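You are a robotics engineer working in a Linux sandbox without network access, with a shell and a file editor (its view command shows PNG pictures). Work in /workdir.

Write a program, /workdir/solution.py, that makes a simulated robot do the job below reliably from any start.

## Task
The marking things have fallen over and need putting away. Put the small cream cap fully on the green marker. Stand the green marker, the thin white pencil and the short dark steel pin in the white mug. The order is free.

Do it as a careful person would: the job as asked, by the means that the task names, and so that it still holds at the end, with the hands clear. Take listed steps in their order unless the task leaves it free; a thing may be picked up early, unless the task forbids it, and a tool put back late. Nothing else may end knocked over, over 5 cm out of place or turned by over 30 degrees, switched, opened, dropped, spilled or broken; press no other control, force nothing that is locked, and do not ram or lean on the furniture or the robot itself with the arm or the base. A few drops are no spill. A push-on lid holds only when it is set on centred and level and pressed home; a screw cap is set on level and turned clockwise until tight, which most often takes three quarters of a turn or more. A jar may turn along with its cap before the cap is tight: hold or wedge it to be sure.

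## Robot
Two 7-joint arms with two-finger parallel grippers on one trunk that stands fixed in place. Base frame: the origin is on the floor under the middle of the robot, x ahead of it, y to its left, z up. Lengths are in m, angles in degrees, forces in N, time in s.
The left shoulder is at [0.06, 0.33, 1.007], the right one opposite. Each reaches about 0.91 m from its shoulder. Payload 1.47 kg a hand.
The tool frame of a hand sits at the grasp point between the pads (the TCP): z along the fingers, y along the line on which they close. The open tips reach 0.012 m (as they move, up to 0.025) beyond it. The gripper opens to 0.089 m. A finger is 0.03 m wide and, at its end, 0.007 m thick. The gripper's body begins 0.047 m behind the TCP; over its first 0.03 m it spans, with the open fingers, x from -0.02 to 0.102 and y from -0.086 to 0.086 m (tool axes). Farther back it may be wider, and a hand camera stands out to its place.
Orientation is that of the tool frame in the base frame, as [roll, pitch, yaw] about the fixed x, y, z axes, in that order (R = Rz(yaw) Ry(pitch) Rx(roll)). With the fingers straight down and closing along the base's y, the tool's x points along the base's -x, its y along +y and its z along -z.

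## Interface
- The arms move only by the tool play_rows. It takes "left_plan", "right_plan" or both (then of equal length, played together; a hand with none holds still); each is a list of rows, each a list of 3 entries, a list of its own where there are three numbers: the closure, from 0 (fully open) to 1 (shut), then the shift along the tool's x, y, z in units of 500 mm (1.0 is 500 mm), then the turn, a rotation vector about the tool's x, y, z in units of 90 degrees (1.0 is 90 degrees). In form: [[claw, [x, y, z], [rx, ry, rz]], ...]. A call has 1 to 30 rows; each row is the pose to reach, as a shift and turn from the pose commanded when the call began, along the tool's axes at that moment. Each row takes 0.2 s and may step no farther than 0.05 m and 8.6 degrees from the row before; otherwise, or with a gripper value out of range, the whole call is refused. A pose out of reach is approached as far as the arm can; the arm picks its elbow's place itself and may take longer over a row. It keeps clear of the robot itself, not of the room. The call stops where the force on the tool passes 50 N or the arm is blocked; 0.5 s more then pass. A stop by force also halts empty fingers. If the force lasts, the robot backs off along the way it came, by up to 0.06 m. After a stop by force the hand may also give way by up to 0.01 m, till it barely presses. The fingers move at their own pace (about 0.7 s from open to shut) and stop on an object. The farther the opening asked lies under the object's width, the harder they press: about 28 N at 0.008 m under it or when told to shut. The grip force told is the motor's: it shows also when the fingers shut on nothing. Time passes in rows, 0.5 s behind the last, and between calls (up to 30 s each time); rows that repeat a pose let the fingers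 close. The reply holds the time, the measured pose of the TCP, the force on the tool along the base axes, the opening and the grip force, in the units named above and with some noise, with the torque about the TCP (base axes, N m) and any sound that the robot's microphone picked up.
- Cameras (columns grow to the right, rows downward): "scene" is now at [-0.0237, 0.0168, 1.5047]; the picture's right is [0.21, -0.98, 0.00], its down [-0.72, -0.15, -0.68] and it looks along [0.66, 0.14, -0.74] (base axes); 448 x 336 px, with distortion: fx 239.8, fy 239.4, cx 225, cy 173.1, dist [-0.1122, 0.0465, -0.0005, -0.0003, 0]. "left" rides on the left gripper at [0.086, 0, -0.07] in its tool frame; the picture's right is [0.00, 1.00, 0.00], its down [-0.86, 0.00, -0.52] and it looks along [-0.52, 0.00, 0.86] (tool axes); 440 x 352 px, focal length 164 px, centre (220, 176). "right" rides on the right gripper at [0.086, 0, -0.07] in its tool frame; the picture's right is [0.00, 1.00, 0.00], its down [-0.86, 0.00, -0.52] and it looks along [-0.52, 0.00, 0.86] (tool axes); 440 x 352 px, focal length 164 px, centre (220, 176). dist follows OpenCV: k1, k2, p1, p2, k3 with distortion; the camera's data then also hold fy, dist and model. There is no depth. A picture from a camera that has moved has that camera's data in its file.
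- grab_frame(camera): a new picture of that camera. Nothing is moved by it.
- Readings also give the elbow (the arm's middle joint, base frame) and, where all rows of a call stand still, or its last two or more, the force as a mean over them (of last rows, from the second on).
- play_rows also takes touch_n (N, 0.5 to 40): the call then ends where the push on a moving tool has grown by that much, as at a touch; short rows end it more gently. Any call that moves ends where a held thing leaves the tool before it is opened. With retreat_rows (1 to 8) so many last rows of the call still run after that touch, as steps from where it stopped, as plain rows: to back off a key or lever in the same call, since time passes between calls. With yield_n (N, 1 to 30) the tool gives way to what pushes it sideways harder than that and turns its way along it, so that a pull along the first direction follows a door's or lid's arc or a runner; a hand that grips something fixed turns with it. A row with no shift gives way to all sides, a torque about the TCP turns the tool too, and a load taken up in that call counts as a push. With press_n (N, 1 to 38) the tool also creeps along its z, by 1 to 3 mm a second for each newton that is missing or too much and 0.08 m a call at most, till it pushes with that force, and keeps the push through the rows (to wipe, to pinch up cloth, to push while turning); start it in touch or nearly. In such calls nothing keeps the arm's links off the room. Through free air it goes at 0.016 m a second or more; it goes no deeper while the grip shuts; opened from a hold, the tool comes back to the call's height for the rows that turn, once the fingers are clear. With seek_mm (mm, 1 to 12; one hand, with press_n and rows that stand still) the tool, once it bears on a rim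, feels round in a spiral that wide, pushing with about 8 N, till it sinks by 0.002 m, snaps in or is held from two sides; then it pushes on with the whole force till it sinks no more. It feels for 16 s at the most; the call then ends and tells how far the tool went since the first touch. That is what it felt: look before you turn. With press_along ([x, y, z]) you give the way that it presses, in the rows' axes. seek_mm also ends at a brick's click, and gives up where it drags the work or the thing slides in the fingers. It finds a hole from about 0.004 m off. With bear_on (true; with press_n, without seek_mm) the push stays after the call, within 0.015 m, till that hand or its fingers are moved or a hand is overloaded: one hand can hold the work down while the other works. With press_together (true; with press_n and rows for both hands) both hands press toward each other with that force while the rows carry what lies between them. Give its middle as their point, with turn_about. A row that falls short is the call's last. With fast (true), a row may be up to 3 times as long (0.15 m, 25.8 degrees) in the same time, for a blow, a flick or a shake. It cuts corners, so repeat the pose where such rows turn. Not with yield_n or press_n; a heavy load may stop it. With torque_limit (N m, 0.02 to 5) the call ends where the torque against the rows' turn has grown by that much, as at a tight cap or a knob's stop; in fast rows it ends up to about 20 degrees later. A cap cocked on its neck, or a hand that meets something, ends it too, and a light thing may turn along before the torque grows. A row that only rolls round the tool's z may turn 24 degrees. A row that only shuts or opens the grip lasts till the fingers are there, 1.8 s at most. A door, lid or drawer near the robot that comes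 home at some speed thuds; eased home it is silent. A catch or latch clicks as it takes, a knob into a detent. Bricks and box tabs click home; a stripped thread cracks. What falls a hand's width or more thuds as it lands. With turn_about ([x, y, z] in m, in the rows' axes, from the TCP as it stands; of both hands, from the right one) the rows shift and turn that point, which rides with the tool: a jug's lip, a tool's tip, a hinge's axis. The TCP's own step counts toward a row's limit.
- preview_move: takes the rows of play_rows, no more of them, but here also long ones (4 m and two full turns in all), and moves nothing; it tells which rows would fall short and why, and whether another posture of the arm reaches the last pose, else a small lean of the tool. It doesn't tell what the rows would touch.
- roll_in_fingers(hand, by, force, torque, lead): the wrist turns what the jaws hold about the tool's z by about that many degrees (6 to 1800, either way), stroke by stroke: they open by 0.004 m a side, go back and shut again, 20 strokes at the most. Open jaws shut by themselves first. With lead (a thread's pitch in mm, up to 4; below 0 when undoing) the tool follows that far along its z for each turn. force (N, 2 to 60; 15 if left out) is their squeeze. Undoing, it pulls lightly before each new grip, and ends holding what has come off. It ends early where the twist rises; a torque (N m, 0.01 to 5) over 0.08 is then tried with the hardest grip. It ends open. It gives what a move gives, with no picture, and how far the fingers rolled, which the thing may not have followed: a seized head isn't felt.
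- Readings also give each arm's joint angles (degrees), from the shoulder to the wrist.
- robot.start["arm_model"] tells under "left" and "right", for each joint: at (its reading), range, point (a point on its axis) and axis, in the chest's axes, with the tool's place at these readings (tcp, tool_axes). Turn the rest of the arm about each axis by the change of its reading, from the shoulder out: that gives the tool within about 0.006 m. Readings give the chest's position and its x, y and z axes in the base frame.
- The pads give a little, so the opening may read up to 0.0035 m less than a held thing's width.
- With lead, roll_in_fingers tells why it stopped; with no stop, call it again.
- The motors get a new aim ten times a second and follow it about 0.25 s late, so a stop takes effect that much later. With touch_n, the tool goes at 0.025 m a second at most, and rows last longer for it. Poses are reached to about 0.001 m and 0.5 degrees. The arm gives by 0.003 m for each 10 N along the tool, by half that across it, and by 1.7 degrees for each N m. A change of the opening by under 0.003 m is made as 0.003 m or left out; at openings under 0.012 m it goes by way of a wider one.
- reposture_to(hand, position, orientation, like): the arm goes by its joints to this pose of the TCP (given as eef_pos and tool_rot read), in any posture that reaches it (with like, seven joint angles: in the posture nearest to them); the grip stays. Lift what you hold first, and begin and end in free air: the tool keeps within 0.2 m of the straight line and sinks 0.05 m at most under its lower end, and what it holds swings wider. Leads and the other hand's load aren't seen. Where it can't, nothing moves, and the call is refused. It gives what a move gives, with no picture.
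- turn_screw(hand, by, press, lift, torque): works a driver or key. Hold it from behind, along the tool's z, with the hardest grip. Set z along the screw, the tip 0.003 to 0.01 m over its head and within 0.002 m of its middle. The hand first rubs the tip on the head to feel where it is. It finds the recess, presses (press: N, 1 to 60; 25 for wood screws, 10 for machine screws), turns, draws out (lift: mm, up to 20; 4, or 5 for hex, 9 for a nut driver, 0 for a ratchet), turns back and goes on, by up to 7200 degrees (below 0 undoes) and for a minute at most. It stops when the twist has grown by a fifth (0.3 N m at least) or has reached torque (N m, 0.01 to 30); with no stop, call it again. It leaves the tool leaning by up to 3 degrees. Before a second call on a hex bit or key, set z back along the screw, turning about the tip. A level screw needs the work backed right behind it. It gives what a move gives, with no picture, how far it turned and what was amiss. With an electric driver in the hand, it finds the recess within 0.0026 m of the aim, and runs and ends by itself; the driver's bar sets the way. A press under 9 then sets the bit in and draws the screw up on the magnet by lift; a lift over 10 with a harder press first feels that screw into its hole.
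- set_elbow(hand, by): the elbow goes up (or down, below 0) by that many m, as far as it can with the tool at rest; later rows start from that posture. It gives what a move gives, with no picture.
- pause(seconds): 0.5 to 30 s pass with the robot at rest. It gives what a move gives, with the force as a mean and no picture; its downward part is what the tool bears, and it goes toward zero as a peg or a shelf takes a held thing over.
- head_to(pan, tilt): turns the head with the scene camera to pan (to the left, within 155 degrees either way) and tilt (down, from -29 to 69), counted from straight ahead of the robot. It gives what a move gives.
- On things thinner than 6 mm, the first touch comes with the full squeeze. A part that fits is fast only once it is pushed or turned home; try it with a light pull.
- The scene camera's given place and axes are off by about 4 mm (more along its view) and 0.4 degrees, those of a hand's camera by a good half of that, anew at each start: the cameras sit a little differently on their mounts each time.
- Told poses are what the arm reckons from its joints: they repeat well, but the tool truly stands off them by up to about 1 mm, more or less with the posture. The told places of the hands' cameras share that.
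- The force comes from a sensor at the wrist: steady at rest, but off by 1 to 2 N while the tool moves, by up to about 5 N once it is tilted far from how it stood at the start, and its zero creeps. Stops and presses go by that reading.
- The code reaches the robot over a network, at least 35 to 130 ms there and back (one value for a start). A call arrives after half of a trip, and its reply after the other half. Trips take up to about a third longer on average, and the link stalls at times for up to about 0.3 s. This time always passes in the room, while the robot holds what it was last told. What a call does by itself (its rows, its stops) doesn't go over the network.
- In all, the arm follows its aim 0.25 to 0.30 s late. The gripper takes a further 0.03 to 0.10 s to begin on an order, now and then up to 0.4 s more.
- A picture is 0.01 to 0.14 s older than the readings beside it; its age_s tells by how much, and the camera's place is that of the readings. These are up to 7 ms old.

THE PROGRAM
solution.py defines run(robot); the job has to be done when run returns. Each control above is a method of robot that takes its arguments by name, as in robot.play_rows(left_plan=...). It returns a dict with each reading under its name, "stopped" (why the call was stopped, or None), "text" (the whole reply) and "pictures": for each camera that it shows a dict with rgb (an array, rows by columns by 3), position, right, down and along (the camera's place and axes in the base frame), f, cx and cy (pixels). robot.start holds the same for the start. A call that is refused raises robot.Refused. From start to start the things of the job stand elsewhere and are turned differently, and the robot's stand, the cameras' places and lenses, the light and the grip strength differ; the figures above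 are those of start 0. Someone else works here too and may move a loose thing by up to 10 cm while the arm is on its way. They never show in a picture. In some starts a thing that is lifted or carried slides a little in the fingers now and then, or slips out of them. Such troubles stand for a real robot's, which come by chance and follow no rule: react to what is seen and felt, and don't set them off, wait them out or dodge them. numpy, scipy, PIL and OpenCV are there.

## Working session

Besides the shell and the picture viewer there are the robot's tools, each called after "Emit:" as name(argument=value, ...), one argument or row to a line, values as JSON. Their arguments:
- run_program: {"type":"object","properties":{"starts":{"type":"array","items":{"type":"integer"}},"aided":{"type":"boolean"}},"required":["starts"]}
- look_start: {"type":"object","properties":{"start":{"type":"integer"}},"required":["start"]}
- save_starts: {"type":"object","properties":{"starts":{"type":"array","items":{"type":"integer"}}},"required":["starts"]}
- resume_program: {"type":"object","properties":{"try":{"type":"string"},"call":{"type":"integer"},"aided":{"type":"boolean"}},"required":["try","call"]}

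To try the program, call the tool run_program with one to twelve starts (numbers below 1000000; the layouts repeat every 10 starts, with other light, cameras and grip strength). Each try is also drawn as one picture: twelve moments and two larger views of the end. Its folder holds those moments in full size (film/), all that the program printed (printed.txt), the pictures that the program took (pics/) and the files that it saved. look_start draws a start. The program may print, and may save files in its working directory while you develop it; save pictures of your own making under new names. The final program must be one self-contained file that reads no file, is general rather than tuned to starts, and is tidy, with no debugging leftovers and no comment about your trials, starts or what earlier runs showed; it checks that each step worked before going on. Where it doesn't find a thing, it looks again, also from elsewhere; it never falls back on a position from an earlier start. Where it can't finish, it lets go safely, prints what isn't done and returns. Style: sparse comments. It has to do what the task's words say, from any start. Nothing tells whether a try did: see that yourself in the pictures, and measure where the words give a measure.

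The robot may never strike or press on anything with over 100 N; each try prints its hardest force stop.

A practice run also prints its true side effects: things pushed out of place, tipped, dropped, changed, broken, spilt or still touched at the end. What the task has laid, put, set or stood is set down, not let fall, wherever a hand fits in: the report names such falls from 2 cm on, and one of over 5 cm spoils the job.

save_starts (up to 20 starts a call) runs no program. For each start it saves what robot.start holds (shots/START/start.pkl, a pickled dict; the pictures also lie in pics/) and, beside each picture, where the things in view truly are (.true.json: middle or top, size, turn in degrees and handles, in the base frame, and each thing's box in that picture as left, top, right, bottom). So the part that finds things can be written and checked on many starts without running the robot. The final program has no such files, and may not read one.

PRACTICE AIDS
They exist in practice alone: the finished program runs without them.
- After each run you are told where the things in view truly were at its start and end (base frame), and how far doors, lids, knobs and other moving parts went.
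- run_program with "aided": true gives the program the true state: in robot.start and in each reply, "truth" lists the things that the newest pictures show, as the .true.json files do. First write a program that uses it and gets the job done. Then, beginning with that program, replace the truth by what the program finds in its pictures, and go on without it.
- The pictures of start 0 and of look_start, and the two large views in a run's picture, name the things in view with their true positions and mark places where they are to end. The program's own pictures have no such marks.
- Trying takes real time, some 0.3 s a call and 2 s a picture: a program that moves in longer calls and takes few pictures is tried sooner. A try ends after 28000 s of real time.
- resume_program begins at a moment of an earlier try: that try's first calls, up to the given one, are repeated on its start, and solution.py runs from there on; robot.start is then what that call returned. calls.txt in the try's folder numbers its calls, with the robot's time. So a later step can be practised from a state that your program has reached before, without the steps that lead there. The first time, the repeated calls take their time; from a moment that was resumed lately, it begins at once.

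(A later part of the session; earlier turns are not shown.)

```bash
cd /workdir && ls && wc -l src/*.py && cat src/c_vision.py
```

```text
build.sh
dev.py
ed.py
endpics.py
exp1.py
exp2.py
exp3.py
exp4.py
fl.sh
lg.sh
lib.py
mk_sets.py
mk_sets2.py
pics
probe.py
rel.sh
res.sh
runs
shots
sm.sh
solution.py
src
src_v1
start0
t1.py
t10.py
t11.py
t12.py
t13.py
t14.py
t15.py
t16.py
t17.py
t18.py
t19.py
t2.py
t20.py
t21.py
t22.py
t23.py
t24.py
t3.py
t4.py
t5.py
t6.py
t7.py
t7v.py
t8.py
t9.py
tr.sh
tv.py
tv2.py
v
v1_final.py
vdev.py
  169 src/a_geometry.py
  173 src/b_arm.py
  403 src/c_vision.py
  699 src/d_job.py
  122 src/e_dev.py
    8 src/z_main.py
 1574 total


class Picture:
    """A hand camera's picture, read in log colours at points of the room."""

    def __init__(self, data, pose, opening, shift=np.zeros(3)):
        self.pose, self.eye, self.axes = pose, pose.to_base(CAMERA + shift), CAMERA_AXES @ pose.R.T
        self.f, self.centre = data["f"], np.array([data["cx"], data["cy"]]) - 0.5
        self.whole = np.log(np.asarray(data["rgb"], np.float32) + 10)
        hand = np.zeros(self.whole.shape[:2], np.uint8)
        hand[int(0.81 * len(hand)):] = 1
        for box in hand_boxes(opening)[3:]:
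            corners = self.pixels(pose.to_base(np.array(list(product(*np.reshape(box, (3, 2)))))))
            cv2.fillConvexPoly(hand, cv2.convexHull(corners.round().astype(np.int32)), 1)
        self.clear = np.where(hand[..., None], np.nan, self.whole).astype(np.float32)

    def pixels(self, points):
        local = (points - self.eye) @ self.axes.T
        return self.centre + self.f * local[..., :2] / np.maximum(local[..., 2:], 1e-4)

    def read(self, points, image=None):
        """Colours at the points; NaN where they are out of the picture or behind the hand."""
        image = self.clear if image is None else image
        uv = self.pixels(points).reshape(-1, 2).clip(-9, 9999).astype(np.float32)
        grid = np.pad(uv, ((0, 1024 - len(uv) % 1024), (0, 0))).reshape(-1, 1024, 2)
        found = cv2.remap(image, grid, None, cv2.INTER_LINEAR, borderValue=(np.nan,) * 4)
        return found.reshape(-1, 3)[:len(uv)].reshape(points.shape)

    def shows(self, points):
        return np.isnan(self.read(points)).mean() < 0.4


def best_of(fits):
    return max(fits, key=lambda fit: fit[0])


def in_parts(score, points):
    """Scores many points a part at a time, to spare memory."""
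    return np.concatenate([score(part) for part in np.array_split(points, 1 + len(points) // 1000)])


def climb(score, start, steps, rounds=5, reach=2):
    """Maximises `score`, which takes many rows of parameters, on ever finer grids."""
    best, steps = np.asarray(start, float), np.asarray(steps, float)
    grid = np.array(list(product(range(-reach, reach + 1), repeat=len(best))))
    for _ in range(rounds):
        tried = best + grid * steps
        scores = score(tried)
        best, steps = tried[np.argmax(scores)], steps / 2
    return best, scores.max()


def camera_shift(picture, opening):
    """How far the camera sits off its told place, from the outline of the open fingertips."""
    w, (x, z), t = opening / 2, (0.015, 0.012), np.linspace(0.15, 0.85, 8)[:, None]
    edges = [([x, w, z], [-x, w, z], [0, -1, 0]), ([x, w, z], [x, w + 0.0074, z], [0, 0, 1]),
             ([x, w + 0.0074, z], [x, w + 0.0074, z - 0.015], [0, 1, 0])]
    points, outward = (np.vstack([v, v * [1, -1, 1]]) for v in np.hstack(
        [[a + t * np.subtract(b, a), np.tile(n, (len(t), 1))] for a, b, n in edges]))
    light = np.exp(picture.whole / 2)

    def score(shifts):
        near = points - shifts[:, None]
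        inner, outer = (picture.read(picture.pose.to_base(near + k * outward), light).mean(-1)
                        for k in (-0.0008, 0.0008))
        return (outer - inner).mean(1)

    return climb(score, np.zeros(3), [0.0015] * 3, reach=5)[0]


# Colours are compared as (darker, bluer, greener) than what lies beside a thing.
TINTS = np.array([[-1 / 3, -1 / 3, -1 / 3], [-1.5, -1.5, 3], [-5, 5, 0]], np.float32)
DARK, WHITE, BLUE, GREEN = (0.42, 0.05, 0), (-0.1, 0.62, 0.3), (0.35, 1.4, 0.75), (0.5, 0.06, 0.72)
SHADED_CREAM, LIT_CREAM = (0.26, -0.38, -0.17), (-0.17, 0.1, 0.08)
# What shows of each thing when it lies: (from, to, radius, colour), measured from its foot.
PARTS = {"pin": [(0, 0.095, 0.005, DARK)],
         "pencil": [(0.015, 0.135, 0.0037, WHITE), (0.005, 0.015, 0.002, DARK), (0.135, 0.146, 0.003, BLUE)],
         "marker": [(0.012, 0.108, 0.0065, GREEN), (0.133, 0.138, 0.0014, DARK)],
         "capped marker": [(0.012, 0.108, 0.0065, GREEN), (0.111, 0.162, 0.0048, LIT_CREAM)],
         "cap": [(0.002, 0.053, 0.003, LIT_CREAM)]}
RIDGE = {"cap": 0.004 * Z}  # it is lighter than the wood only along its top
# The parts against the grey inside of the mug; None for a part that may show in any colour.
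IN_MUG = {"pin": [(0.012, 0.092, 0.005, (0.39, -0.3, -0.2))],
          "pencil": [(0.03, 0.13, 0.0037, None), (0.137, 0.144, 0.003, BLUE)],
          "capped marker": [(0.03, 0.106, 0.0065, (0.25, -0.35, 0.45)), (0.113, 0.158, 0.007, None)]}
SEARCH = np.array([[0.26, 0.86], [-0.42, 0.46]])  # what the hands can look over


def known_mean(values, axis):
    known = ~np.isnan(values)
    count = known.sum(axis)
    return np.where(count > 0, np.where(known, values, 0).sum(axis) / np.maximum(count, 1), np.nan)


def cross_section(picture, centres, ways, radius, image=None):
    """The colour of a round bar through these points, and the colours to its two sides."""
    sight = centres - picture.eye
    across = np.cross(ways, sight)
    across /= np.linalg.norm(across, axis=-1, keepdims=True) + 1e-9
    beside = radius + 0.001 + np.linalg.norm(sight, axis=-1, keepdims=True) / picture.f
    inner = sum(picture.read(centres + k * radius * across, image) for k in (-0.65, 0, 0.65)) / 3
    return inner, [picture.read(centres + k * beside * across, image) for k in (-1, 1)]


def likeness(contrast, colour):
    tint, size = contrast @ TINTS.T, np.linalg.norm(colour)
    along = tint @ np.float32(colour / size)
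    off = np.sqrt(np.maximum((tint * tint).sum(-1) - along * along, 0))
    return np.tanh(np.maximum(along - 0.7 * off, 0) / (0.6 * size))


def evidence(pictures, centres, ways, radius, colour, one_sided=0.2):
    """0 to 1 for each point: how much a bar of that colour shows there. NaN where no picture sees it."""
    found = []
    for picture in pictures:
        inner, sides = cross_section(picture, centres, ways, radius)
        a, b = (likeness(inner - side, colour) for side in sides)
        found.append(np.minimum(a, b) + one_sided * np.abs(a - b))
    return known_mean(np.array(found), 0)


def standing_out(picture, centres, ways, radius, image=None):
    """0 to 1 for each point: how much a bar of any colour shows there."""
    inner, sides = cross_section(picture, centres, ways, radius, image)
    a, b = ((inner - side) @ TINTS.T * [1, 0.7, 0.7] for side in sides)
    return np.tanh(np.sqrt(np.maximum((a * b).sum(-1), 0)) / 0.22)


def average(found, unseen=0.35):
    return np.where(np.isnan(found), unseen, found).mean(-1)


def agreed(scores):
    """The mean over the views that see a place; of several views, one alone counts half."""
    return np.nansum(scores, 0) / np.maximum((~np.isnan(scores)).sum(0), min(len(scores), 2))


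def grid(height, step, window=SEARCH):
    x, y = np.meshgrid(*(np.arange(a, b, step) for a, b in window), indexing="ij")
    return np.dstack([x, y, np.full_like(x, height)])


def around(point, reach):
    return np.add.outer(point[:2], [-reach, reach])


def peaks(scores, count, apart):
    tops = np.argwhere((scores == ndimage.maximum_filter(scores, apart)) & (scores > 0.1))
    return [tuple(k) for k in tops[np.argsort(-scores[tuple(tops.T)])[:count]]]


def table_height(pictures, low, high):
    """The height at which two views agree best."""
    details = [p.clear - cv2.GaussianBlur(p.whole, (0, 0), 5) for p in pictures]

    def agreement(height):
        a, b = (p.read(grid(height, 0.004), image).mean(-1).clip(-0.2, 0.2) for p, image in zip(pictures, details))
        both = ~np.isnan(a + b)
        return np.corrcoef(a[both], b[both])[0, 1] if both.sum() > 2000 else -1

    heights = np.arange(low, high, 0.004)
    best = heights[np.argmax([agreement(h) for h in heights])]
    return climb(lambda rows: np.array([agreement(h) for h, in rows]), [best], [0.002], 3)[0][0]


def lying_score(pictures, kind, feet, ups):
    feet, ups = feet[:, None] + RIDGE.get(kind, 0), ups[:, None]
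    total = weight = 0
    for a, b, radius, colour in PARTS[kind]:
        s = np.linspace(a, b, 2 + int((b - a) / 0.002))[:, None]
        share = np.sqrt(b - a)
        total, weight = total + share * average(evidence(pictures, feet + s * ups, ups, radius, colour)), weight + share
    a, b, radius, colour = PARTS[kind][0]
    beyond = [average(evidence(pictures, feet + s[:, None] * ups, ups, radius, colour), 0)
              for s in (a - np.linspace(0.005, 0.014, 4), b + np.linspace(0.013, 0.022, 4))]
    return total / weight - 0.5 * np.maximum(*beyond)


def fit_lying(pictures, rod, slack=0.004):
    """The best match near `rod`, and its score."""
    half = LENGTH[rod.kind] / 2
    middle, side = rod.middle, np.cross(Z, rod.up)

    def place(rows):
        ups = rod.up * np.cos(rows[:, 2:]) + side * np.sin(rows[:, 2:])
        return middle + rows[:, :1] * rod.up + rows[:, 1:2] * side - half * ups, ups

    def score(rows):
        return lying_score(pictures, rod.kind, *place(rows))

    rows = np.array(list(product(np.arange(-slack, slack + 0.001, 0.004), (-0.002, 0, 0.002), (-0.05, 0, 0.05))))
    best, top = climb(score, rows[np.argmax(score(rows))], [0.002, 0.0012, 0.025], 4)
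    return top, Rod(rod.kind, *(v[0] for v in place(best[None])))


def body_evidence(pictures, rods, kind, points, way):
    """How much the thing's main part shows at these points, away from the given rods."""
    found = np.nan_to_num(evidence(pictures, points + RIDGE.get(kind, 0), way, *PARTS[kind][0][2:]))
    return found * np.all([rod.distance(points) > 0.012 for rod in rods], axis=0)


def find_lying(pictures, kind, table, allowed, decoy, window=SEARCH):
    """`decoy` tells how much the table itself looks like the thing, as its grooves and edges do."""
    a, b = PARTS[kind][0][:2]
    step = 0.002
    points = grid(table + RADIUS[kind], step, window)
    inside, yaws, maps = allowed(points), np.arange(0, 180, 7.5), []
    n = int(min(b - a, 0.07) / step / 2)
    for k, yaw in enumerate(yaws):
        if k % 3 == 0:
            found, where = np.zeros(inside.shape, np.float32), (kind, points[inside], toward(yaw + 7.5))
            found[inside] = body_evidence(pictures, [], *where) - decoy(*where)
        offsets = np.dstack(np.meshgrid(*[np.arange(-n, n + 1.0)] * 2, indexing="ij"))
        line = np.maximum(1 - segment_distance(offsets, -n * toward(yaw)[:2], n * toward(yaw)[:2]), 0)
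        maps.append(cv2.filter2D(found, -1, line / line.sum(), borderType=cv2.BORDER_CONSTANT))
    fits = [(0, None)]
    for k in peaks(np.max(maps, 0), 6, 15):
        way = toward(yaws[np.argmax(maps, 0)[k]])
        starts = [Rod(kind, points[k] - (a + b) / 2 * up, up) for up in (way, -way)[:len(PARTS[kind])]]
        _, rod = best_of(fit_lying(pictures, start, 0.032) for start in starts)
        if allowed(rod.points()).mean() > 0.5:
            # Each view is rated by itself, as they may differ by more than the thing is wide.
            score = agreed([fit_lying([p], rod)[0] if p.shows(rod.points()) else np.nan for p in pictures])
            fits.append((score - max(0, np.mean(decoy(kind, rod.at(np.linspace(a, b, 20)), rod.up)) - 0.15), rod))
    return best_of(fits)


def search(score, height, allowed, window):
    """The best place on a level for something round."""
    points = grid(height, 0.003, window)
    inside = allowed(points)
    scores = np.zeros(inside.shape)
    scores[inside] = in_parts(score, points[inside])
    fits = [climb(score, points[k], [0.0015, 0.0015, 0], 4) for k in peaks(scores, 3, 9)]
    return max(fits, key=lambda fit: fit[1], default=(None, 0))


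def find_standing_cap(pictures, table, allowed, window=SEARCH):
    def score(feet):
        found = []
        for picture in pictures:
            sight = feet - picture.eye
            steep = np.abs(sight[:, 2:]) / (np.linalg.norm(sight[:, :2], axis=1, keepdims=True) + 1e-6)
            bulge = 0.006 * steep
            side, ends = (evidence([picture], feet[:, None] + h[..., None] * Z, Z, 0.0068, SHADED_CREAM) for h in
                          (np.linspace(0.002, 0.052, 11) - 0.8 * bulge,
                           (bulge + 0.004) * [-1, -1.5, 1, 1.5] + [0, 0, 0.055, 0.055]))
            seen = average(side) - 0.6 * np.maximum(average(ends[:, :2], 0), average(ends[:, 2:], 0))
            found.append(np.where((steep[:, 0] < 3.2) & (np.isnan(side).mean(1) < 0.4), seen, np.nan))
        return agreed(found)

    foot, top = search(score, table, allowed, window)
    return top, Rod("cap", foot, Z)


def mouth_sign(picture, cap):
    """Above 0 if the cap's foot end shows the dark mouth, below 0 for the lesser spot of its closed end, else 0."""
    across = np.cross(cap.up, Z)
    middles = cap.at(np.linspace(-0.003, 0.004, 8))[:, None] + np.linspace(-0.002, 0.002, 5)[:, None] * across
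    end = picture.read(middles[:, :, None] + 0.0038 * np.array([Z, -Z, across, -across, 0 * Z])).mean((2, 3))
    back = picture.read(cap.at(np.linspace(0.01, 0.04, 8)) + 0.007 * Z).mean()
    darkness = np.nan_to_num(back - end).max()
    return darkness - 0.75 if darkness > 0.42 else 0


def rim_line(picture, centres):
    """Up to 1 for points all round each mug's rim: how clearly a dark line runs along it there."""
    ring = np.array([toward(a) for a in range(0, 360, 10)])
    points, ways = centres[:, None] + 0.079 * Z + 0.0425 * ring, np.cross(Z, ring)
    sight = points - picture.eye
    step = 1.6 * np.linalg.norm(sight, axis=-1, keepdims=True) / picture.f
    across = np.cross(ways, sight)
    across *= step / np.linalg.norm(across, axis=-1, keepdims=True)

    def light(shift):
        return picture.read(points + shift).mean(-1)

    line, found = light(0), 0
    for side in (across, -across):
        rise, drift = light(side) - line, light((side + step * ways) / 2) - light((side - step * ways) / 2)
        found += rise / np.sqrt(rise ** 2 + 4 * drift ** 2 + 0.05 ** 2) / 2
    return found


def mug_score(picture, centres):
    """By its dark rim, and its near wall, which is warmer in colour than its inside. NaN where it is out of view."""
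    rim, near = centres[:, None] + 0.079 * Z, flat(picture.eye - centres)
    near /= np.linalg.norm(near, axis=1, keepdims=True)
    near = np.stack([near @ turn(Z, a) for a in range(-50, 51, 25)], 1)
    warm = (picture.read(rim + 0.028 * near) - picture.read(rim + 0.041 * near - 0.03 * Z)) @ TINTS[1]
    line = rim_line(picture, centres)
    seen = average(line, 0.2) * (0.5 + 0.5 * average(np.clip(warm / 0.3, 0, 1), 0.5))
    return np.where(np.isnan(line).mean(1) < 0.3, seen, np.nan)


def find_mug(pictures, table, allowed, window=SEARCH):
    """Each view is fitted by itself, as they may differ by more than the rim is wide."""
    points = grid(table, 0.003, window)
    inside = allowed(points)
    maps = np.full((len(pictures), *inside.shape), np.nan)
    maps[:, inside] = [in_parts(partial(mug_score, picture), points[inside]) for picture in pictures]
    maps = np.where(np.isnan(maps), np.nan, ndimage.maximum_filter(np.nan_to_num(maps), (1, 3, 3)))
    k = np.unravel_index(np.argmax(agreed(maps)), inside.shape)
    places, scores = zip(*(climb(lambda rows: np.nan_to_num(mug_score(picture, rows)), points[k], [0.002, 0.002, 0])
                           for picture in pictures))
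    place = np.average(places, 0, np.square(scores) + 1e-6)
    return agreed(np.where(np.isnan(maps[:, k[0], k[1]]), np.nan, scores)), place


def wood_margins(pictures, table, rods=()):
    """A function that tells how far inside the bare table top points are (below 0: outside)."""
    step = 0.005
    points = grid(table, step)
    wood = np.zeros(points.shape[:2], bool)
    for picture in pictures:
        tints = picture.read(points) @ TINTS.T
        off = tints - np.median(tints[tints[..., 0] < np.nanpercentile(tints[..., 0], 25)], axis=0)
        wood |= (off[..., 0] < 0.5) & (np.abs(off[..., 1]) < 0.22)
    for rod in rods:
        wood |= rod.distance(points) < 0.012
    wood = ndimage.binary_opening(ndimage.median_filter(wood, 3), iterations=2)
    margins = step * (ndimage.distance_transform_edt(wood) - ndimage.distance_transform_edt(~wood))
    return lambda at: ndimage.map_coordinates(margins, np.moveaxis(at[..., :2] - SEARCH[:, 0], -1, 0) / step,
                                              order=1, cval=-1)


def fit_held(rod, pose, score, slide, slack, pivot=40):
    """The held rod as it best fits `score`; between flat pads it can only slide and swivel."""
    side = np.cross(pose.R[:, 1], rod.up)
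    pad = (pose.to_base(0.018 * Z) - rod.foot) @ rod.up

    def place(rows):
        ups = rod.up * np.cos(rows[:, 2:]) + side * np.sin(rows[:, 2:])
        return rod.at(pad) + rows[:, 1:2] * side + (rows[:, :1] - pad) * ups, ups

    def rated(rows):
        feet, ups = place(rows)
        return score(feet[:, None], ups[:, None]) - np.abs(rows) @ [2, 4, 0.5]

    rows = np.array(list(product(np.arange(-slide, slide + 1e-4, 0.003), np.arange(-slack, slack + 1e-4, 0.002),
                                 np.radians(np.arange(-pivot, pivot + 1, 1.5)))))
    best, top = climb(rated, rows[np.argmax(rated(rows))], [slide / 8, 0.001, 0.015], 4)
    return top, Rod(rod.kind, *(v[0] for v in place(best[None])))


def fit_newcomer(picture, before, rod, pose, length, slide, slack):
    """A held rod whose lowest `length` has come into view since the earlier picture."""
    radius, change = 0.0068 if rod.kind == "cap" else RADIUS[rod.kind], picture.clear - before.clear
    s = np.linspace(0.011 if rod.kind == "pencil" else 0.001, length, 24)[:, None]

    def score(feet, ups):
        body, beyond = (standing_out(picture, feet + along * ups, ups, radius, change)
                        for along in (s, -np.c_[[0.004, 0.006, 0.009]]))
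        return average(body) - 0.25 * average(beyond, 0)

    return fit_held(rod, pose, score, slide, slack)


def fit_held_marker(picture, marker, pose):
    """The marker's front, as the hand with the cap sees it."""
    def score(feet, ups):
        barrel = feet + np.linspace(0.086, 0.106, 6)[:, None] * ups
        inner, sides = cross_section(picture, barrel, ups, 0.0065, picture.whole)
        green = np.tanh(np.minimum(*((inner - side) @ TINTS[2] for side in sides)) / 0.5)
        inner, sides = cross_section(picture, feet + np.c_[[0.135, 0.138]] * ups, ups, 0.001, picture.whole)
        dark = np.tanh(np.minimum(*((inner - side) @ TINTS[0] for side in sides)) / 0.8)
        return (average(green, 0) + average(dark, 0)) / 2

    return fit_held(marker, pose, score, 0.012, 0.004, 30)


def leanings(kind):
    """Feet and directions for all the ways that the thing can lean in the mug, from the mug's base."""
    reach = MUG_INNER - RADIUS[kind]
    rings = (0, 360), (0.35, 45), (0.7, 15), (1, 15)
    feet = [r * reach * toward(a) for r, step in rings for a in range(0, 360, step)]
    feet, rests = np.moveaxis(list(product(feet, [reach * toward(a) for a in range(0, 360, 6)])), 1, 0)
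    height = np.minimum(np.sqrt(LENGTH[kind] ** 2 - ((rests - feet) ** 2).sum(1)), MUG_HEIGHT - MUG_FLOOR)
    ups = rests - feet + height[:, None] * Z
    return (feet + MUG_FLOOR * Z)[:, None], (ups / np.linalg.norm(ups, axis=1, keepdims=True))[:, None]


def find_in_mug(pictures, mug, kind, expected=None):
    feet, ups = leanings(kind)
    parts, weights = [], []
    for a, b, radius, colour in IN_MUG[kind]:
        points, found, worth = feet + np.linspace(a, b, 3 + int((b - a) / 0.006))[:, None] * ups, [], []
        for picture in pictures:
            sight = picture.eye - mug - points
            rise = np.maximum(MUG_HEIGHT - points[..., 2:], 0) / sight[..., 2:]
            hidden = (rise[..., 0] > 0) & (np.linalg.norm(flat(points + rise * sight), axis=-1) > 0.036)
            seen = (standing_out(picture, mug + points, ups, radius) if colour is None else
                    evidence([picture], mug + points, ups, radius, colour, 0.35))
            found.append(np.where(hidden, np.nan, seen ** 2))
            # Seen end on, any shadow would pass for a rod.
            worth.append(np.linalg.norm(np.cross(sight, ups), axis=-1) / np.linalg.norm(sight, axis=-1))
        found, worth = np.hstack(found), np.hstack(worth)
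        parts.append(np.nansum(found * worth, 1) / (0.8 * (~np.isnan(found) * worth).sum(1) + 0.12 * found.shape[1]))
        weights.append(1 if colour else 0.5)
    scores = np.exp(np.average(np.log(np.add(parts, 0.02)), 0, weights))
    off = 0 if expected is None else expected.distance(feet + np.c_[[0, LENGTH[kind]]] * ups).sum(1)
    best = np.argmax(scores - 2 * off)
    return scores.max(), Rod(kind, feet[best, 0], ups[best, 0])
```

```bash
cd /workdir && cat /tmp/lu2.py
```

```text
import sys
sys.path.insert(0,'/tmp'); sys.path.insert(0,'/workdir')
from lu import *
def outlined(picture, centres, ways, radius, image, w):
    across = np.cross(ways, centres - picture.eye)
    across /= np.linalg.norm(across, axis=-1, keepdims=True)
    steps = [picture.read(centres + k * (radius - w) * across, image) - picture.read(centres + k * (radius + w) * across, image) for k in (-1, 1)]
    return np.tanh(np.linalg.norm(np.array(steps) @ TINTS.T * [1, 0.7, 0.7], axis=-1) / 0.22)
def fit(picture,before,rod,pose,mode):
    change=picture.clear-before.clear; s=np.linspace(0.001,0.022,24)[:,None]
    def meas(c,u):
        if mode=='old': return standing_out(picture,c,u,0.0068,change)
        e=outlined(picture,c,u,0.0072,change,0.001)
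        if mode=='min': return e.min(0)
        if mode=='mean': return e.mean(0)
        if mode=='mix': return (e.min(0)+standing_out(picture,c,u,0.0068,change))/2
    def score(feet,ups):
        body,beyond=(meas(feet+a*ups,ups) for a in (s,-np.c_[[0.004,0.006,0.009]]))
        return average(body)-0.25*average(beyond,0)
    return fit_held(rod,pose,score,0.021,0.008)
modes=['old','min','mean','mix']; res={m:{True:[],False:[]} for m in modes}
for run in sorted(glob.glob('runs/'+sys.argv[1])):
    ps=pairs(run[5:])
    for b,d,cap in ps[:4]:
        R=pose_of(d['state'],'right'); nom=cap.in_base(R); c=np.array(d['truth']['marker cap']['centre']); up=cap.up[2]<-0.8
        side=unit(np.cross(R.R[:,1],nom.up)); line=[]
        for m in modes:
            s,r=fit(d['P'],b['P'],nom,R,m); e=r.middle-c
            foot=(r.foot-c)@side
            res[m][up].append((s,e@side*1000,e@r.up*1000,foot*1000,angle(r.up,nom.up))); line.append('%.2f %5.1f %5.1f %4.1f'%(s,foot*1000,e@r.up*1000,angle(r.up,nom.up)))
        print(run[5:],d['k'],'U' if up else 'L',' | '.join(line),flush=True)
for m in modes:
    for up in(True,False):
        a=np.array(res[m][up])
        if len(a): print(m,up,len(a),'score min %.2f'%a[:,0].min(),'foot %.1f sd %.1f'%(np.median(a[:,3]),a[:,3].std()),'along %.1f sd %.1f'%(np.median(a[:,2]),a[:,2].std()),'ang90 %.1f'%np.percentile(a[:,4],90))
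```

```bash
cd /workdir && cat src/d_job.py | head -400
```

```text
def cheapest(options):
    return min(options, key=lambda option: option[0])


def short_of(value, wanted):
    """0 where the value is as large as wanted, 1 where it is down to nothing."""
    return max(0.0, 1 - value / wanted)


class Job:
    def __init__(self, robot):
        self.robot = robot
        self.state = dict(robot.start)
        self.left, self.right = self.arms = [Arm(robot, self.state, side) for side in ("left", "right")]
        self.table = table_height([arm.picture(robot.start) for arm in self.arms],
                                  0.55, min(arm.pose.p[2] for arm in self.arms) - 0.1)
        self.table_felt = False
        self.margin = self.mug = self.home = None
        self.decoy = lambda kind, points, way: 0
        self.lying = {}
        self.stood = {}  # measured from the mug's base
        self.mistaken = defaultdict(list)
        self.capped = False

    def other(self, arm):
        return self.right if arm is self.left else self.left

    # ---- free space and travel

    def clearance(self, points, skip=None):
        """Distance to what is known to be there, the table aside."""
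        found = [np.ones(points.shape[:-1])]
        found += [rod.distance(points) for rod in self.lying.values() if rod.kind != skip]
        if self.mug is not None:
            found.append(ring_distance(points, self.mug, MUG_INNER, MUG_OUTER, MUG_HEIGHT))
            found += [rod.distance(points - self.mug) for rod in self.stood.values()]
        return np.min(found, axis=0)

    def leeway(self, points):
        """Distance to the space round the mug that its handle or what leans in it may take up."""
        if self.mug is None:
            return np.ones(points.shape[:-1])
        height = max([0.07] + [LENGTH[kind] + MUG_FLOOR for kind in self.stood if kind != "pin"])
        return ring_distance(points, self.mug, -1, MUG_HANDLE, height)

    def room(self, arm, poses):
        outline = arm.outline()
        points = np.array([pose.to_base(outline) for pose in poses])
        return np.array([self.clearance(points).min(1), self.leeway(points).min(1) + 0.005,
                         points[..., 2].min(1) - self.table, self.other(arm).distance(points).min(1)])

    def lifted_clear(self, arm, pose):
        raised = [pose.moved(h * Z) for h in np.arange(0, 0.13, 0.02)]
        return raised[np.argmax(np.minimum(self.room(arm, raised)[:3].min(0), 0.015))]

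    def route(self, arm, goal):
        """The lowest way to the goal that keeps clear of everything; None if the other arm blocks it."""
        start = arm.pose
        ends = self.room(arm, [start, goal])
        wanted = np.minimum(ends.min(1) - 0.002, 0.02)[:, None]
        ways, options = [[start, goal]], []
        for lift, back in product(np.arange(0, 0.2, 0.03), (0, 0.06)):
            height = max(start.p[2], goal.p[2]) + lift
            vias = [Pose(flat(end.p) + height * Z - back * unit(flat(end.p - arm.shoulder)), end.R)
                    for end in (start, goal)]
            ways.append([start] + vias + [goal])
        for way in ways:
            legs = [(a, b) for a, b in zip(way, way[1:]) if np.linalg.norm(a.p - b.p) > 0.001 or a.R is not b.R]
            dense = [pose for a, b in legs for pose in arm.line(a, b, 0.012)] or [goal]
            room = self.room(arm, dense)
            lack = min(0, arm.spare_reach(goal), arm.spare_reach(start)) - min(map(arm.spare_reach, dense))
            if room[3].min() > min(ends[3, 0], 0) - 0.02:
                options.append((max(lack, (wanted - room).max()), legs))
                if options[-1][0] <= 1e-6:
                    break
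        if options:
            return [pose for a, b in cheapest(options)[1] for pose in arm.line(a, b)] or [goal]

    def check_loads(self):
        for arm in self.arms:
            if arm.load is not None and not arm.holds(arm.load.kind):
                kind, arm.load = arm.load.kind, None
                raise Setback(f"the {kind} slipped out of the {arm.side} hand")

    def go(self, arm, goal, within=0.006):
        why = "out of reach"
        for attempt in range(4):
            pose = arm.pose
            if np.linalg.norm(pose.p - goal.p) < within and np.abs(pose.R - goal.R).max() < 8 * within:
                return
            if attempt == 3 or goal.to_base(arm.outline())[:, 2].min() < self.table:
                break
            if attempt == 2:
                self.unwind(arm)
            way = self.route(arm, goal)
            if way is None:
                why = "the other arm is in the way"
                break
            why = arm.travel(way) or why
            self.check_loads()
            if "force" in why or "outside" in why:
                arm.slide(0.04 * Z)
                break
        arm.missed.append(goal)
        raise Setback(f"the {arm.side} hand did not get there ({why})")

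    def make_way(self, arm):
        rest = Pose(np.array([0.42, arm.sign * 0.36, self.table + 0.23]), aim(-arm.sign * 20, 25))
        self.go(arm, rest, 0.03)
        if arm.load is None and arm.wound_up():
            self.unwind(arm)
            self.go(arm, rest, 0.03)

    def unwind(self, arm):
        """Takes the joints back to an easy posture, by the roomiest of many ways."""
        start, (low, high) = np.array(arm.read("joint angles")), arm.model["range"].T
        goal, shares = EASY + 40 * (arm.load is not None) * np.eye(7)[0], np.linspace(0, 1, 25)[1:, None]
        window = np.array([[0.25, -0.55, self.table + 0.1], [0.72, 0.55, self.table + 0.6]])

        def rated(detour):
            way = np.clip(start + shares * (goal - start) + np.sin(np.pi * shares) * detour, low + 2, high - 2)
            poses, elbows = zip(*map(arm.posed, way))
            places = np.array([pose.p for pose in poses])
            return (np.maximum(0.04 - self.room(arm, poses), 0).sum() + np.abs(detour).sum() / 5000
                    + np.maximum(self.table + 0.15 - np.array(elbows)[:, 2], 0).sum()
                    + 0.2 * np.abs(places - places.clip(*window)).sum()), way

        random, best = np.random.default_rng(0), np.zeros(7)
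        for spread in (40, 25, 12):
            best = min([best, *(best + random.normal(0, spread, (40, 7)))], key=lambda detour: rated(detour)[0])
        for joints in rated(best)[1][2::3]:
            try:
                arm.reposture(joints)
            except self.robot.Refused:
                continue
            self.check_loads()

    # ---- looking

    def view(self, arm, pose):
        beyond = max(0, 0.02 - arm.spare_reach(self.lifted_clear(arm, pose)))
        self.go(arm, self.lifted_clear(arm, pose.moved(1.5 * beyond * unit(flat(arm.shoulder - pose.p)))), 0.03)
        return arm.look()

    def overview(self, places):
        pictures = []
        for arm in sorted(self.arms, key=lambda a: -a.pose.p[2]):
            self.make_way(arm)
            arm.grip(OPEN)
        for arm in self.arms:
            for x, y, tilt in places:
                place = np.array([x, arm.sign * y, self.table + 0.19])
                pictures.append(self.view(arm, Pose(place, aim(-arm.sign * 10, tilt))))
            self.make_way(arm)
        return pictures

    def plausible(self, kind, points):
        """On the bare table, and not where the thing was sought in vain more than once."""
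        mistakes = sum(np.linalg.norm(flat(points - place), axis=-1) < 0.04 for place in self.mistaken[kind])
        return (self.margin(points) > (-0.06 if kind == "mug" else -0.02)) & (mistakes < 2)

    def find(self, pictures, kind, window=SEARCH):
        """How well the likeliest place on the table matches the thing, and the thing at that place."""
        def allowed(points):
            free, points = self.plausible(kind, points), flat(points)
            free &= np.min([np.linalg.norm(points - flat(arm.shoulder), axis=-1) for arm in self.arms], axis=0) < REACH
            if self.mug is not None:
                free &= np.linalg.norm(points - flat(self.mug), axis=-1) > MUG_OUTER
            for rod in self.lying.values():
                free &= (rod.kind == kind) | (rod.distance(points + rod.foot[2] * Z) > 0.003)
            return free

        fits = [find_standing_cap(pictures, self.table, allowed, window)] if kind == "cap" else []
        if not fits or fits[0][0] < 0.7:
            fits.append(find_lying(pictures, kind, self.table, allowed, self.decoy, window))
        return best_of(fits)

    def level(self, pictures):
        """Refines the table's height by where the views of a lying thing cross."""
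        for kind, picture in product(("marker", "pencil", "pin"), pictures):
            score, rod = self.find([picture], kind)
            if score > 0.55:
                sight, rises = rod.middle - picture.eye, np.arange(-0.016, 0.016, 0.001)
                feet = rod.foot + rises[:, None] * sight / sight[2]
                self.table += rises[np.argmax(lying_score(pictures, kind, feet, np.tile(rod.up, (len(feet), 1))))]
                return

    def sought(self):
        kinds = ["capped marker", "pencil", "pin"] if self.capped else ["marker", "pencil", "pin", "cap"]
        return [kind for kind in kinds if kind not in self.stood and kind not in self.lying]

    def survey(self):
        """Looks the table over for the mug and for all that is not in it, from more places if need be."""
        for count, places in enumerate(VIEWS):
            pictures = self.overview(places)
            if self.margin is None:
                self.margin = wood_margins(pictures, self.table)
                self.level(pictures)
            if count == 0:
                self.lying, first, mug = {}, pictures, None
            if mug is None:
                score, found = find_mug(pictures, self.table, partial(self.plausible, "mug"))
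                if score > MUG_MATCH:
                    self.mug = mug = found
            for kind in self.sought():
                score, rod = self.find(pictures, kind)
                if score > MATCH:
                    self.lying[kind] = rod
            if mug is not None and set(self.sought()) & set(IN_MUG):
                self.stood.update(self.look_in_mug(self.sought()))
            if mug is not None and not self.sought():
                break
        else:
            self.mistaken.clear()
        if self.home is None and self.lying:
            rods = [replace(rod) for rod in self.lying.values()]
            self.margin, self.decoy = wood_margins(first, self.table, rods), partial(body_evidence, first, rods)
            self.home = flat(np.mean([rod.middle for rod in rods], axis=0))

    def locate_mug(self, pictures):
        score, mug = find_mug(pictures, self.table, lambda points: self.margin(points) > -0.06, around(self.mug, 0.06))
        off = np.linalg.norm(mug - self.mug)
        seen = score > MUG_MATCH - 0.08 * (off < 0.006)
        if not seen:
            self.mistaken["mug"].append(self.mug)
        if not seen or off > 0.02:
            raise Setback("the mug is not where it was")
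        return mug

    def look_in_mug(self, kinds):
        """Those of the things that are seen standing in the mug."""
        arm = min(self.arms, key=lambda a: np.linalg.norm(a.shoulder - self.mug))
        self.make_way(self.other(arm))
        self.make_way(arm)
        arm.grip(OPEN)
        yaw = heading(self.mug - arm.shoulder)
        R = aim(yaw, 45)
        pictures = [self.view(arm, Pose(self.mug + 0.32 * Z - 0.11 * toward(yaw + side) - R @ CAMERA, R))
                    for side in (-60, 0, 60)]
        self.make_way(arm)
        self.mug = self.locate_mug(pictures)
        fits = {kind: find_in_mug(pictures, self.mug, kind) for kind in kinds if kind in IN_MUG}
        return {kind: rod for kind, (score, rod) in fits.items() if score > STOOD_MATCH[kind]}

    def inspect(self, arm, rod, R):
        """Finds the thing anew from close by; tells whether it was about where it was thought to be."""
        R = aim(heading(R[:, 0])) if rod.upright else R
        offsets = [0.08 * R[:, 1], -0.08 * R[:, 1]] if rod.upright else [-0.05 * flat(R[:, 0])]
        pictures = [self.view(arm, Pose(flat(rod.middle) + (self.table + 0.11) * Z + d, R)) for d in offsets]
        score, found = self.find(pictures, rod.kind, around(rod.middle, 0.13))
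        there = score > MATCH and np.linalg.norm(found.middle - rod.middle) < 0.03 and found.upright == rod.upright
        if not there and score < 0.6:
            self.mistaken[rod.kind].append(rod.middle)
            raise Setback(f"the {rod.kind} is not where it seemed to be")
        if rod.kind == "cap" and not found.upright:
            if self.other(arm).load is None:
                found = self.mouth_first(arm, found)
            elif not there or abs(found.up @ rod.up) < 0.7:
                raise Setback("the cap has moved")
            elif found.up @ rod.up < 0:
                found = found.flipped()
        self.lying[rod.kind] = found
        return there

    def mouth_first(self, arm, cap):
        """Looks at both ends of the lying cap to tell which is the mouth."""
        ends = cap, cap.flipped()
        views = [[Pose(cap.middle + 0.18 * Z - 0.14 * end.up - R @ CAMERA, R) for end in ends]
                 for R in (aim(heading(cap.up) + a, 15) for a in (90, -90))]
        views = min(views, key=lambda pair: abs(arm.twist(pair[0])))
        return ends[np.argmax([mouth_sign(self.view(arm, pose), end) for pose, end in zip(views, ends)])]

    def confirm(self, arm, rod):
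        """Makes sure that the thing is still under the fingers."""
        pictures, needed = [arm.look()], 0.3
        if rod.upright:
            score, _ = find_standing_cap(pictures, self.table, lambda p: p[..., 2] > 0, around(rod.foot, 0.006))
        else:
            score, _ = fit_lying(pictures, rod)
            needed = max(needed, fit_lying(pictures, rod, 0.1)[0] - 0.18)  # it may have been pushed lengthwise
        if score < needed:
            raise Setback(f"the {rod.kind} has moved")

    # ---- picking up and putting down

    def hand_cost(self, arm, pose, kind):
        points, other = pose.to_base(hand_points(JAWS[kind])), self.other(arm)
        return (max(arm.strain(pose), arm.strain(pose.moved(0.03 * Z))) + 0.3 * np.linalg.norm(pose.p - arm.shoulder)
                + 1.25 * short_of(self.clearance(points, kind).min(), 0.01)
                + 0.4 * min(short_of(self.leeway(points).min(), 0.01), 2)
                + (other.load is not None and short_of(other.distance(points).min(), 0.04)))

    def grasp_from_above(self, rod, s, way, tilt=0):
        R = aim(heading(way), tilt)
        return Pose(flat(rod.at(s) - TIP * R[:, 2]) + (self.table + tip_depth(R) + 0.001) * Z, R)

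    def grasps(self, rod):
        """The grasps that suit the thing's next step, with the camera over the end that is to go up."""
        arms = {"cap": [self.right], "marker": [self.left]}.get(rod.kind, self.arms)
        if rod.upright:
            for yaw, tilt in product(range(0, 360, 15), (0, 20)):
                R = aim(yaw, tilt)
                pose = Pose(flat(rod.foot) + (self.table + 0.035) * Z - 0.018 * R[:, 2], R)
                yield self.hand_cost(self.right, pose, "cap") + tilt / 50 + abs(yaw - 90) / 900, self.right, pose
            return
        for one, s, arm in product([rod, rod.flipped()] if rod.kind == "pin" else [rod], HOLDS[rod.kind], arms):
            pose = self.grasp_from_above(one, s, one.up)
            cost = self.hand_cost(arm, pose, rod.kind) + 3 * abs(s - HOLDS[rod.kind][0])
            if rod.kind in IN_MUG and self.mug is not None:
                cost += 3 * max(0, np.linalg.norm(flat(self.mug - arm.shoulder)) - 0.7)
            yield cost + abs(arm.twist(pose)) / 1000, arm, pose

    def any_grasps(self, rod):
        free = [arm for arm in self.arms if arm.load is None]
        for share, sense, tilt, arm in product(np.linspace(0, 1, 11), (1, -1), (0, 20, 40), free):
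            if tilt == 0 or 0.25 < share < 0.75:  # leaning fingers reach farther, but hold with a corner only
                pose = self.grasp_from_above(rod, share * LENGTH[rod.kind], sense * rod.up, tilt)
                yield self.hand_cost(arm, pose, rod.kind) + 0.4 * abs(share - 0.5) + tilt / 120, arm, pose

    def choose_grasp(self, kind):
        """Arm, pose and the thing to take, and whether that only serves to lay it or a neighbour out better."""
        rod = self.lying[kind]
        options = [(*cheapest(self.grasps(rod)), kind, False)]
        if options[0][0] > 1:
            for near in self.lying.values():
                if not near.upright and near.distance(rod.points()).min() < 0.03:
                    cost, arm, pose = cheapest(self.any_grasps(near))
                    options.append((cost + (0.3 if near is rod else 0.5), arm, pose, near.kind, True))
        return cheapest(options)[1:]

    def pick(self, kind, keep=True):
        """Takes the thing, after laying it or its neighbours out better if need be; without `keep`, only the latter."""
        for _ in range(6):
            arm, pose, taken, interim = self.choose_grasp(kind)
            self.clear_for(arm, pose.p)
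            if not self.inspect(arm, self.lying[taken], pose.R):
                continue
            arm, pose, now, interim = self.choose_grasp(kind)
            if now == taken and not keep and not interim:
                return None
            if now == taken:
                self.clear_for(arm, pose.p)
                self.grasp(arm, taken, pose)
                if not interim:
                    return arm
                self.put_down(arm)
        raise Setback(f"found no good grasp of the {kind}")

    def clear_for(self, arm, place):
        """Takes the other hand out of the way; with a load it stays low over the table."""
        other = self.other(arm)
        if other.load is None:
            self.make_way(other)
        elif other is self.left and other.pose.p[1] < place[1] + 0.28:
            aside = other.pose.moved((place[1] + 0.3 - other.pose.p[1]) * Y)
            self.go(other, self.lifted_clear(other, aside), 0.02)

    def lower(self, arm, goal, doubt, deeper, up=Z):
        """Goes down till it touches, slowly from `doubt` above the goal; tells how far above that it was."""
        touched = arm.play(arm.line(arm.pose, goal.moved(doubt * up), 0.005), touch_n=4)
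        touched = touched or arm.slide(-(doubt + deeper) * up, 0.001, touch_n=2.5)
        return arm.pose.p[2] - goal.p[2] if touched else None

    def feel_table(self, height):
        rise = (height - self.table) * Z
        self.table, self.table_felt = height, True
        self.mug = None if self.mug is None else self.mug + rise
        for rod in self.lying.values():
            rod.foot = rod.foot + rise

    def grasp(self, arm, kind, pose):
        rod = self.lying[kind]
        arm.grip(JAWS[kind])
        hover = pose.moved((0.04 if rod.upright else 0.03) * Z)
        self.go(arm, hover)
        arm.settle(hover)
        self.confirm(arm, rod)
        if rod.upright:
            if arm.play(arm.line(arm.pose, pose, 0.005), touch_n=3):
                raise Setback("the fingers met something on their way to the cap")
        else:
            doubt = 0.003 if self.table_felt else 0.007
            above = self.lower(arm, pose, doubt, doubt + 0.003)
            if above is not None and above > doubt:
                raise Setback(f"the fingers met something on their way to the {kind}")
            if above is not None:
                self.feel_table(arm.pose.p[2] - tip_depth(pose.R))
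            arm.slide((self.table + tip_depth(pose.R) + 0.0009 - arm.pose.p[2]) * Z)
            if kind != "cap":  # it is too faint in the fingers' shade
                self.confirm(arm, rod)
        arm.grip(0)
        if not arm.holds(kind):
            arm.grip(JAWS[kind])
            self.mistaken[kind].append(rod.middle)
            raise Setback(f"the {kind} was not where the fingers closed")
        arm.load = rod.in_tool(arm.pose)
        arm.load.foot[1] = 0
        arm.load.up = unit(arm.load.up * [1, 0, 1])
```

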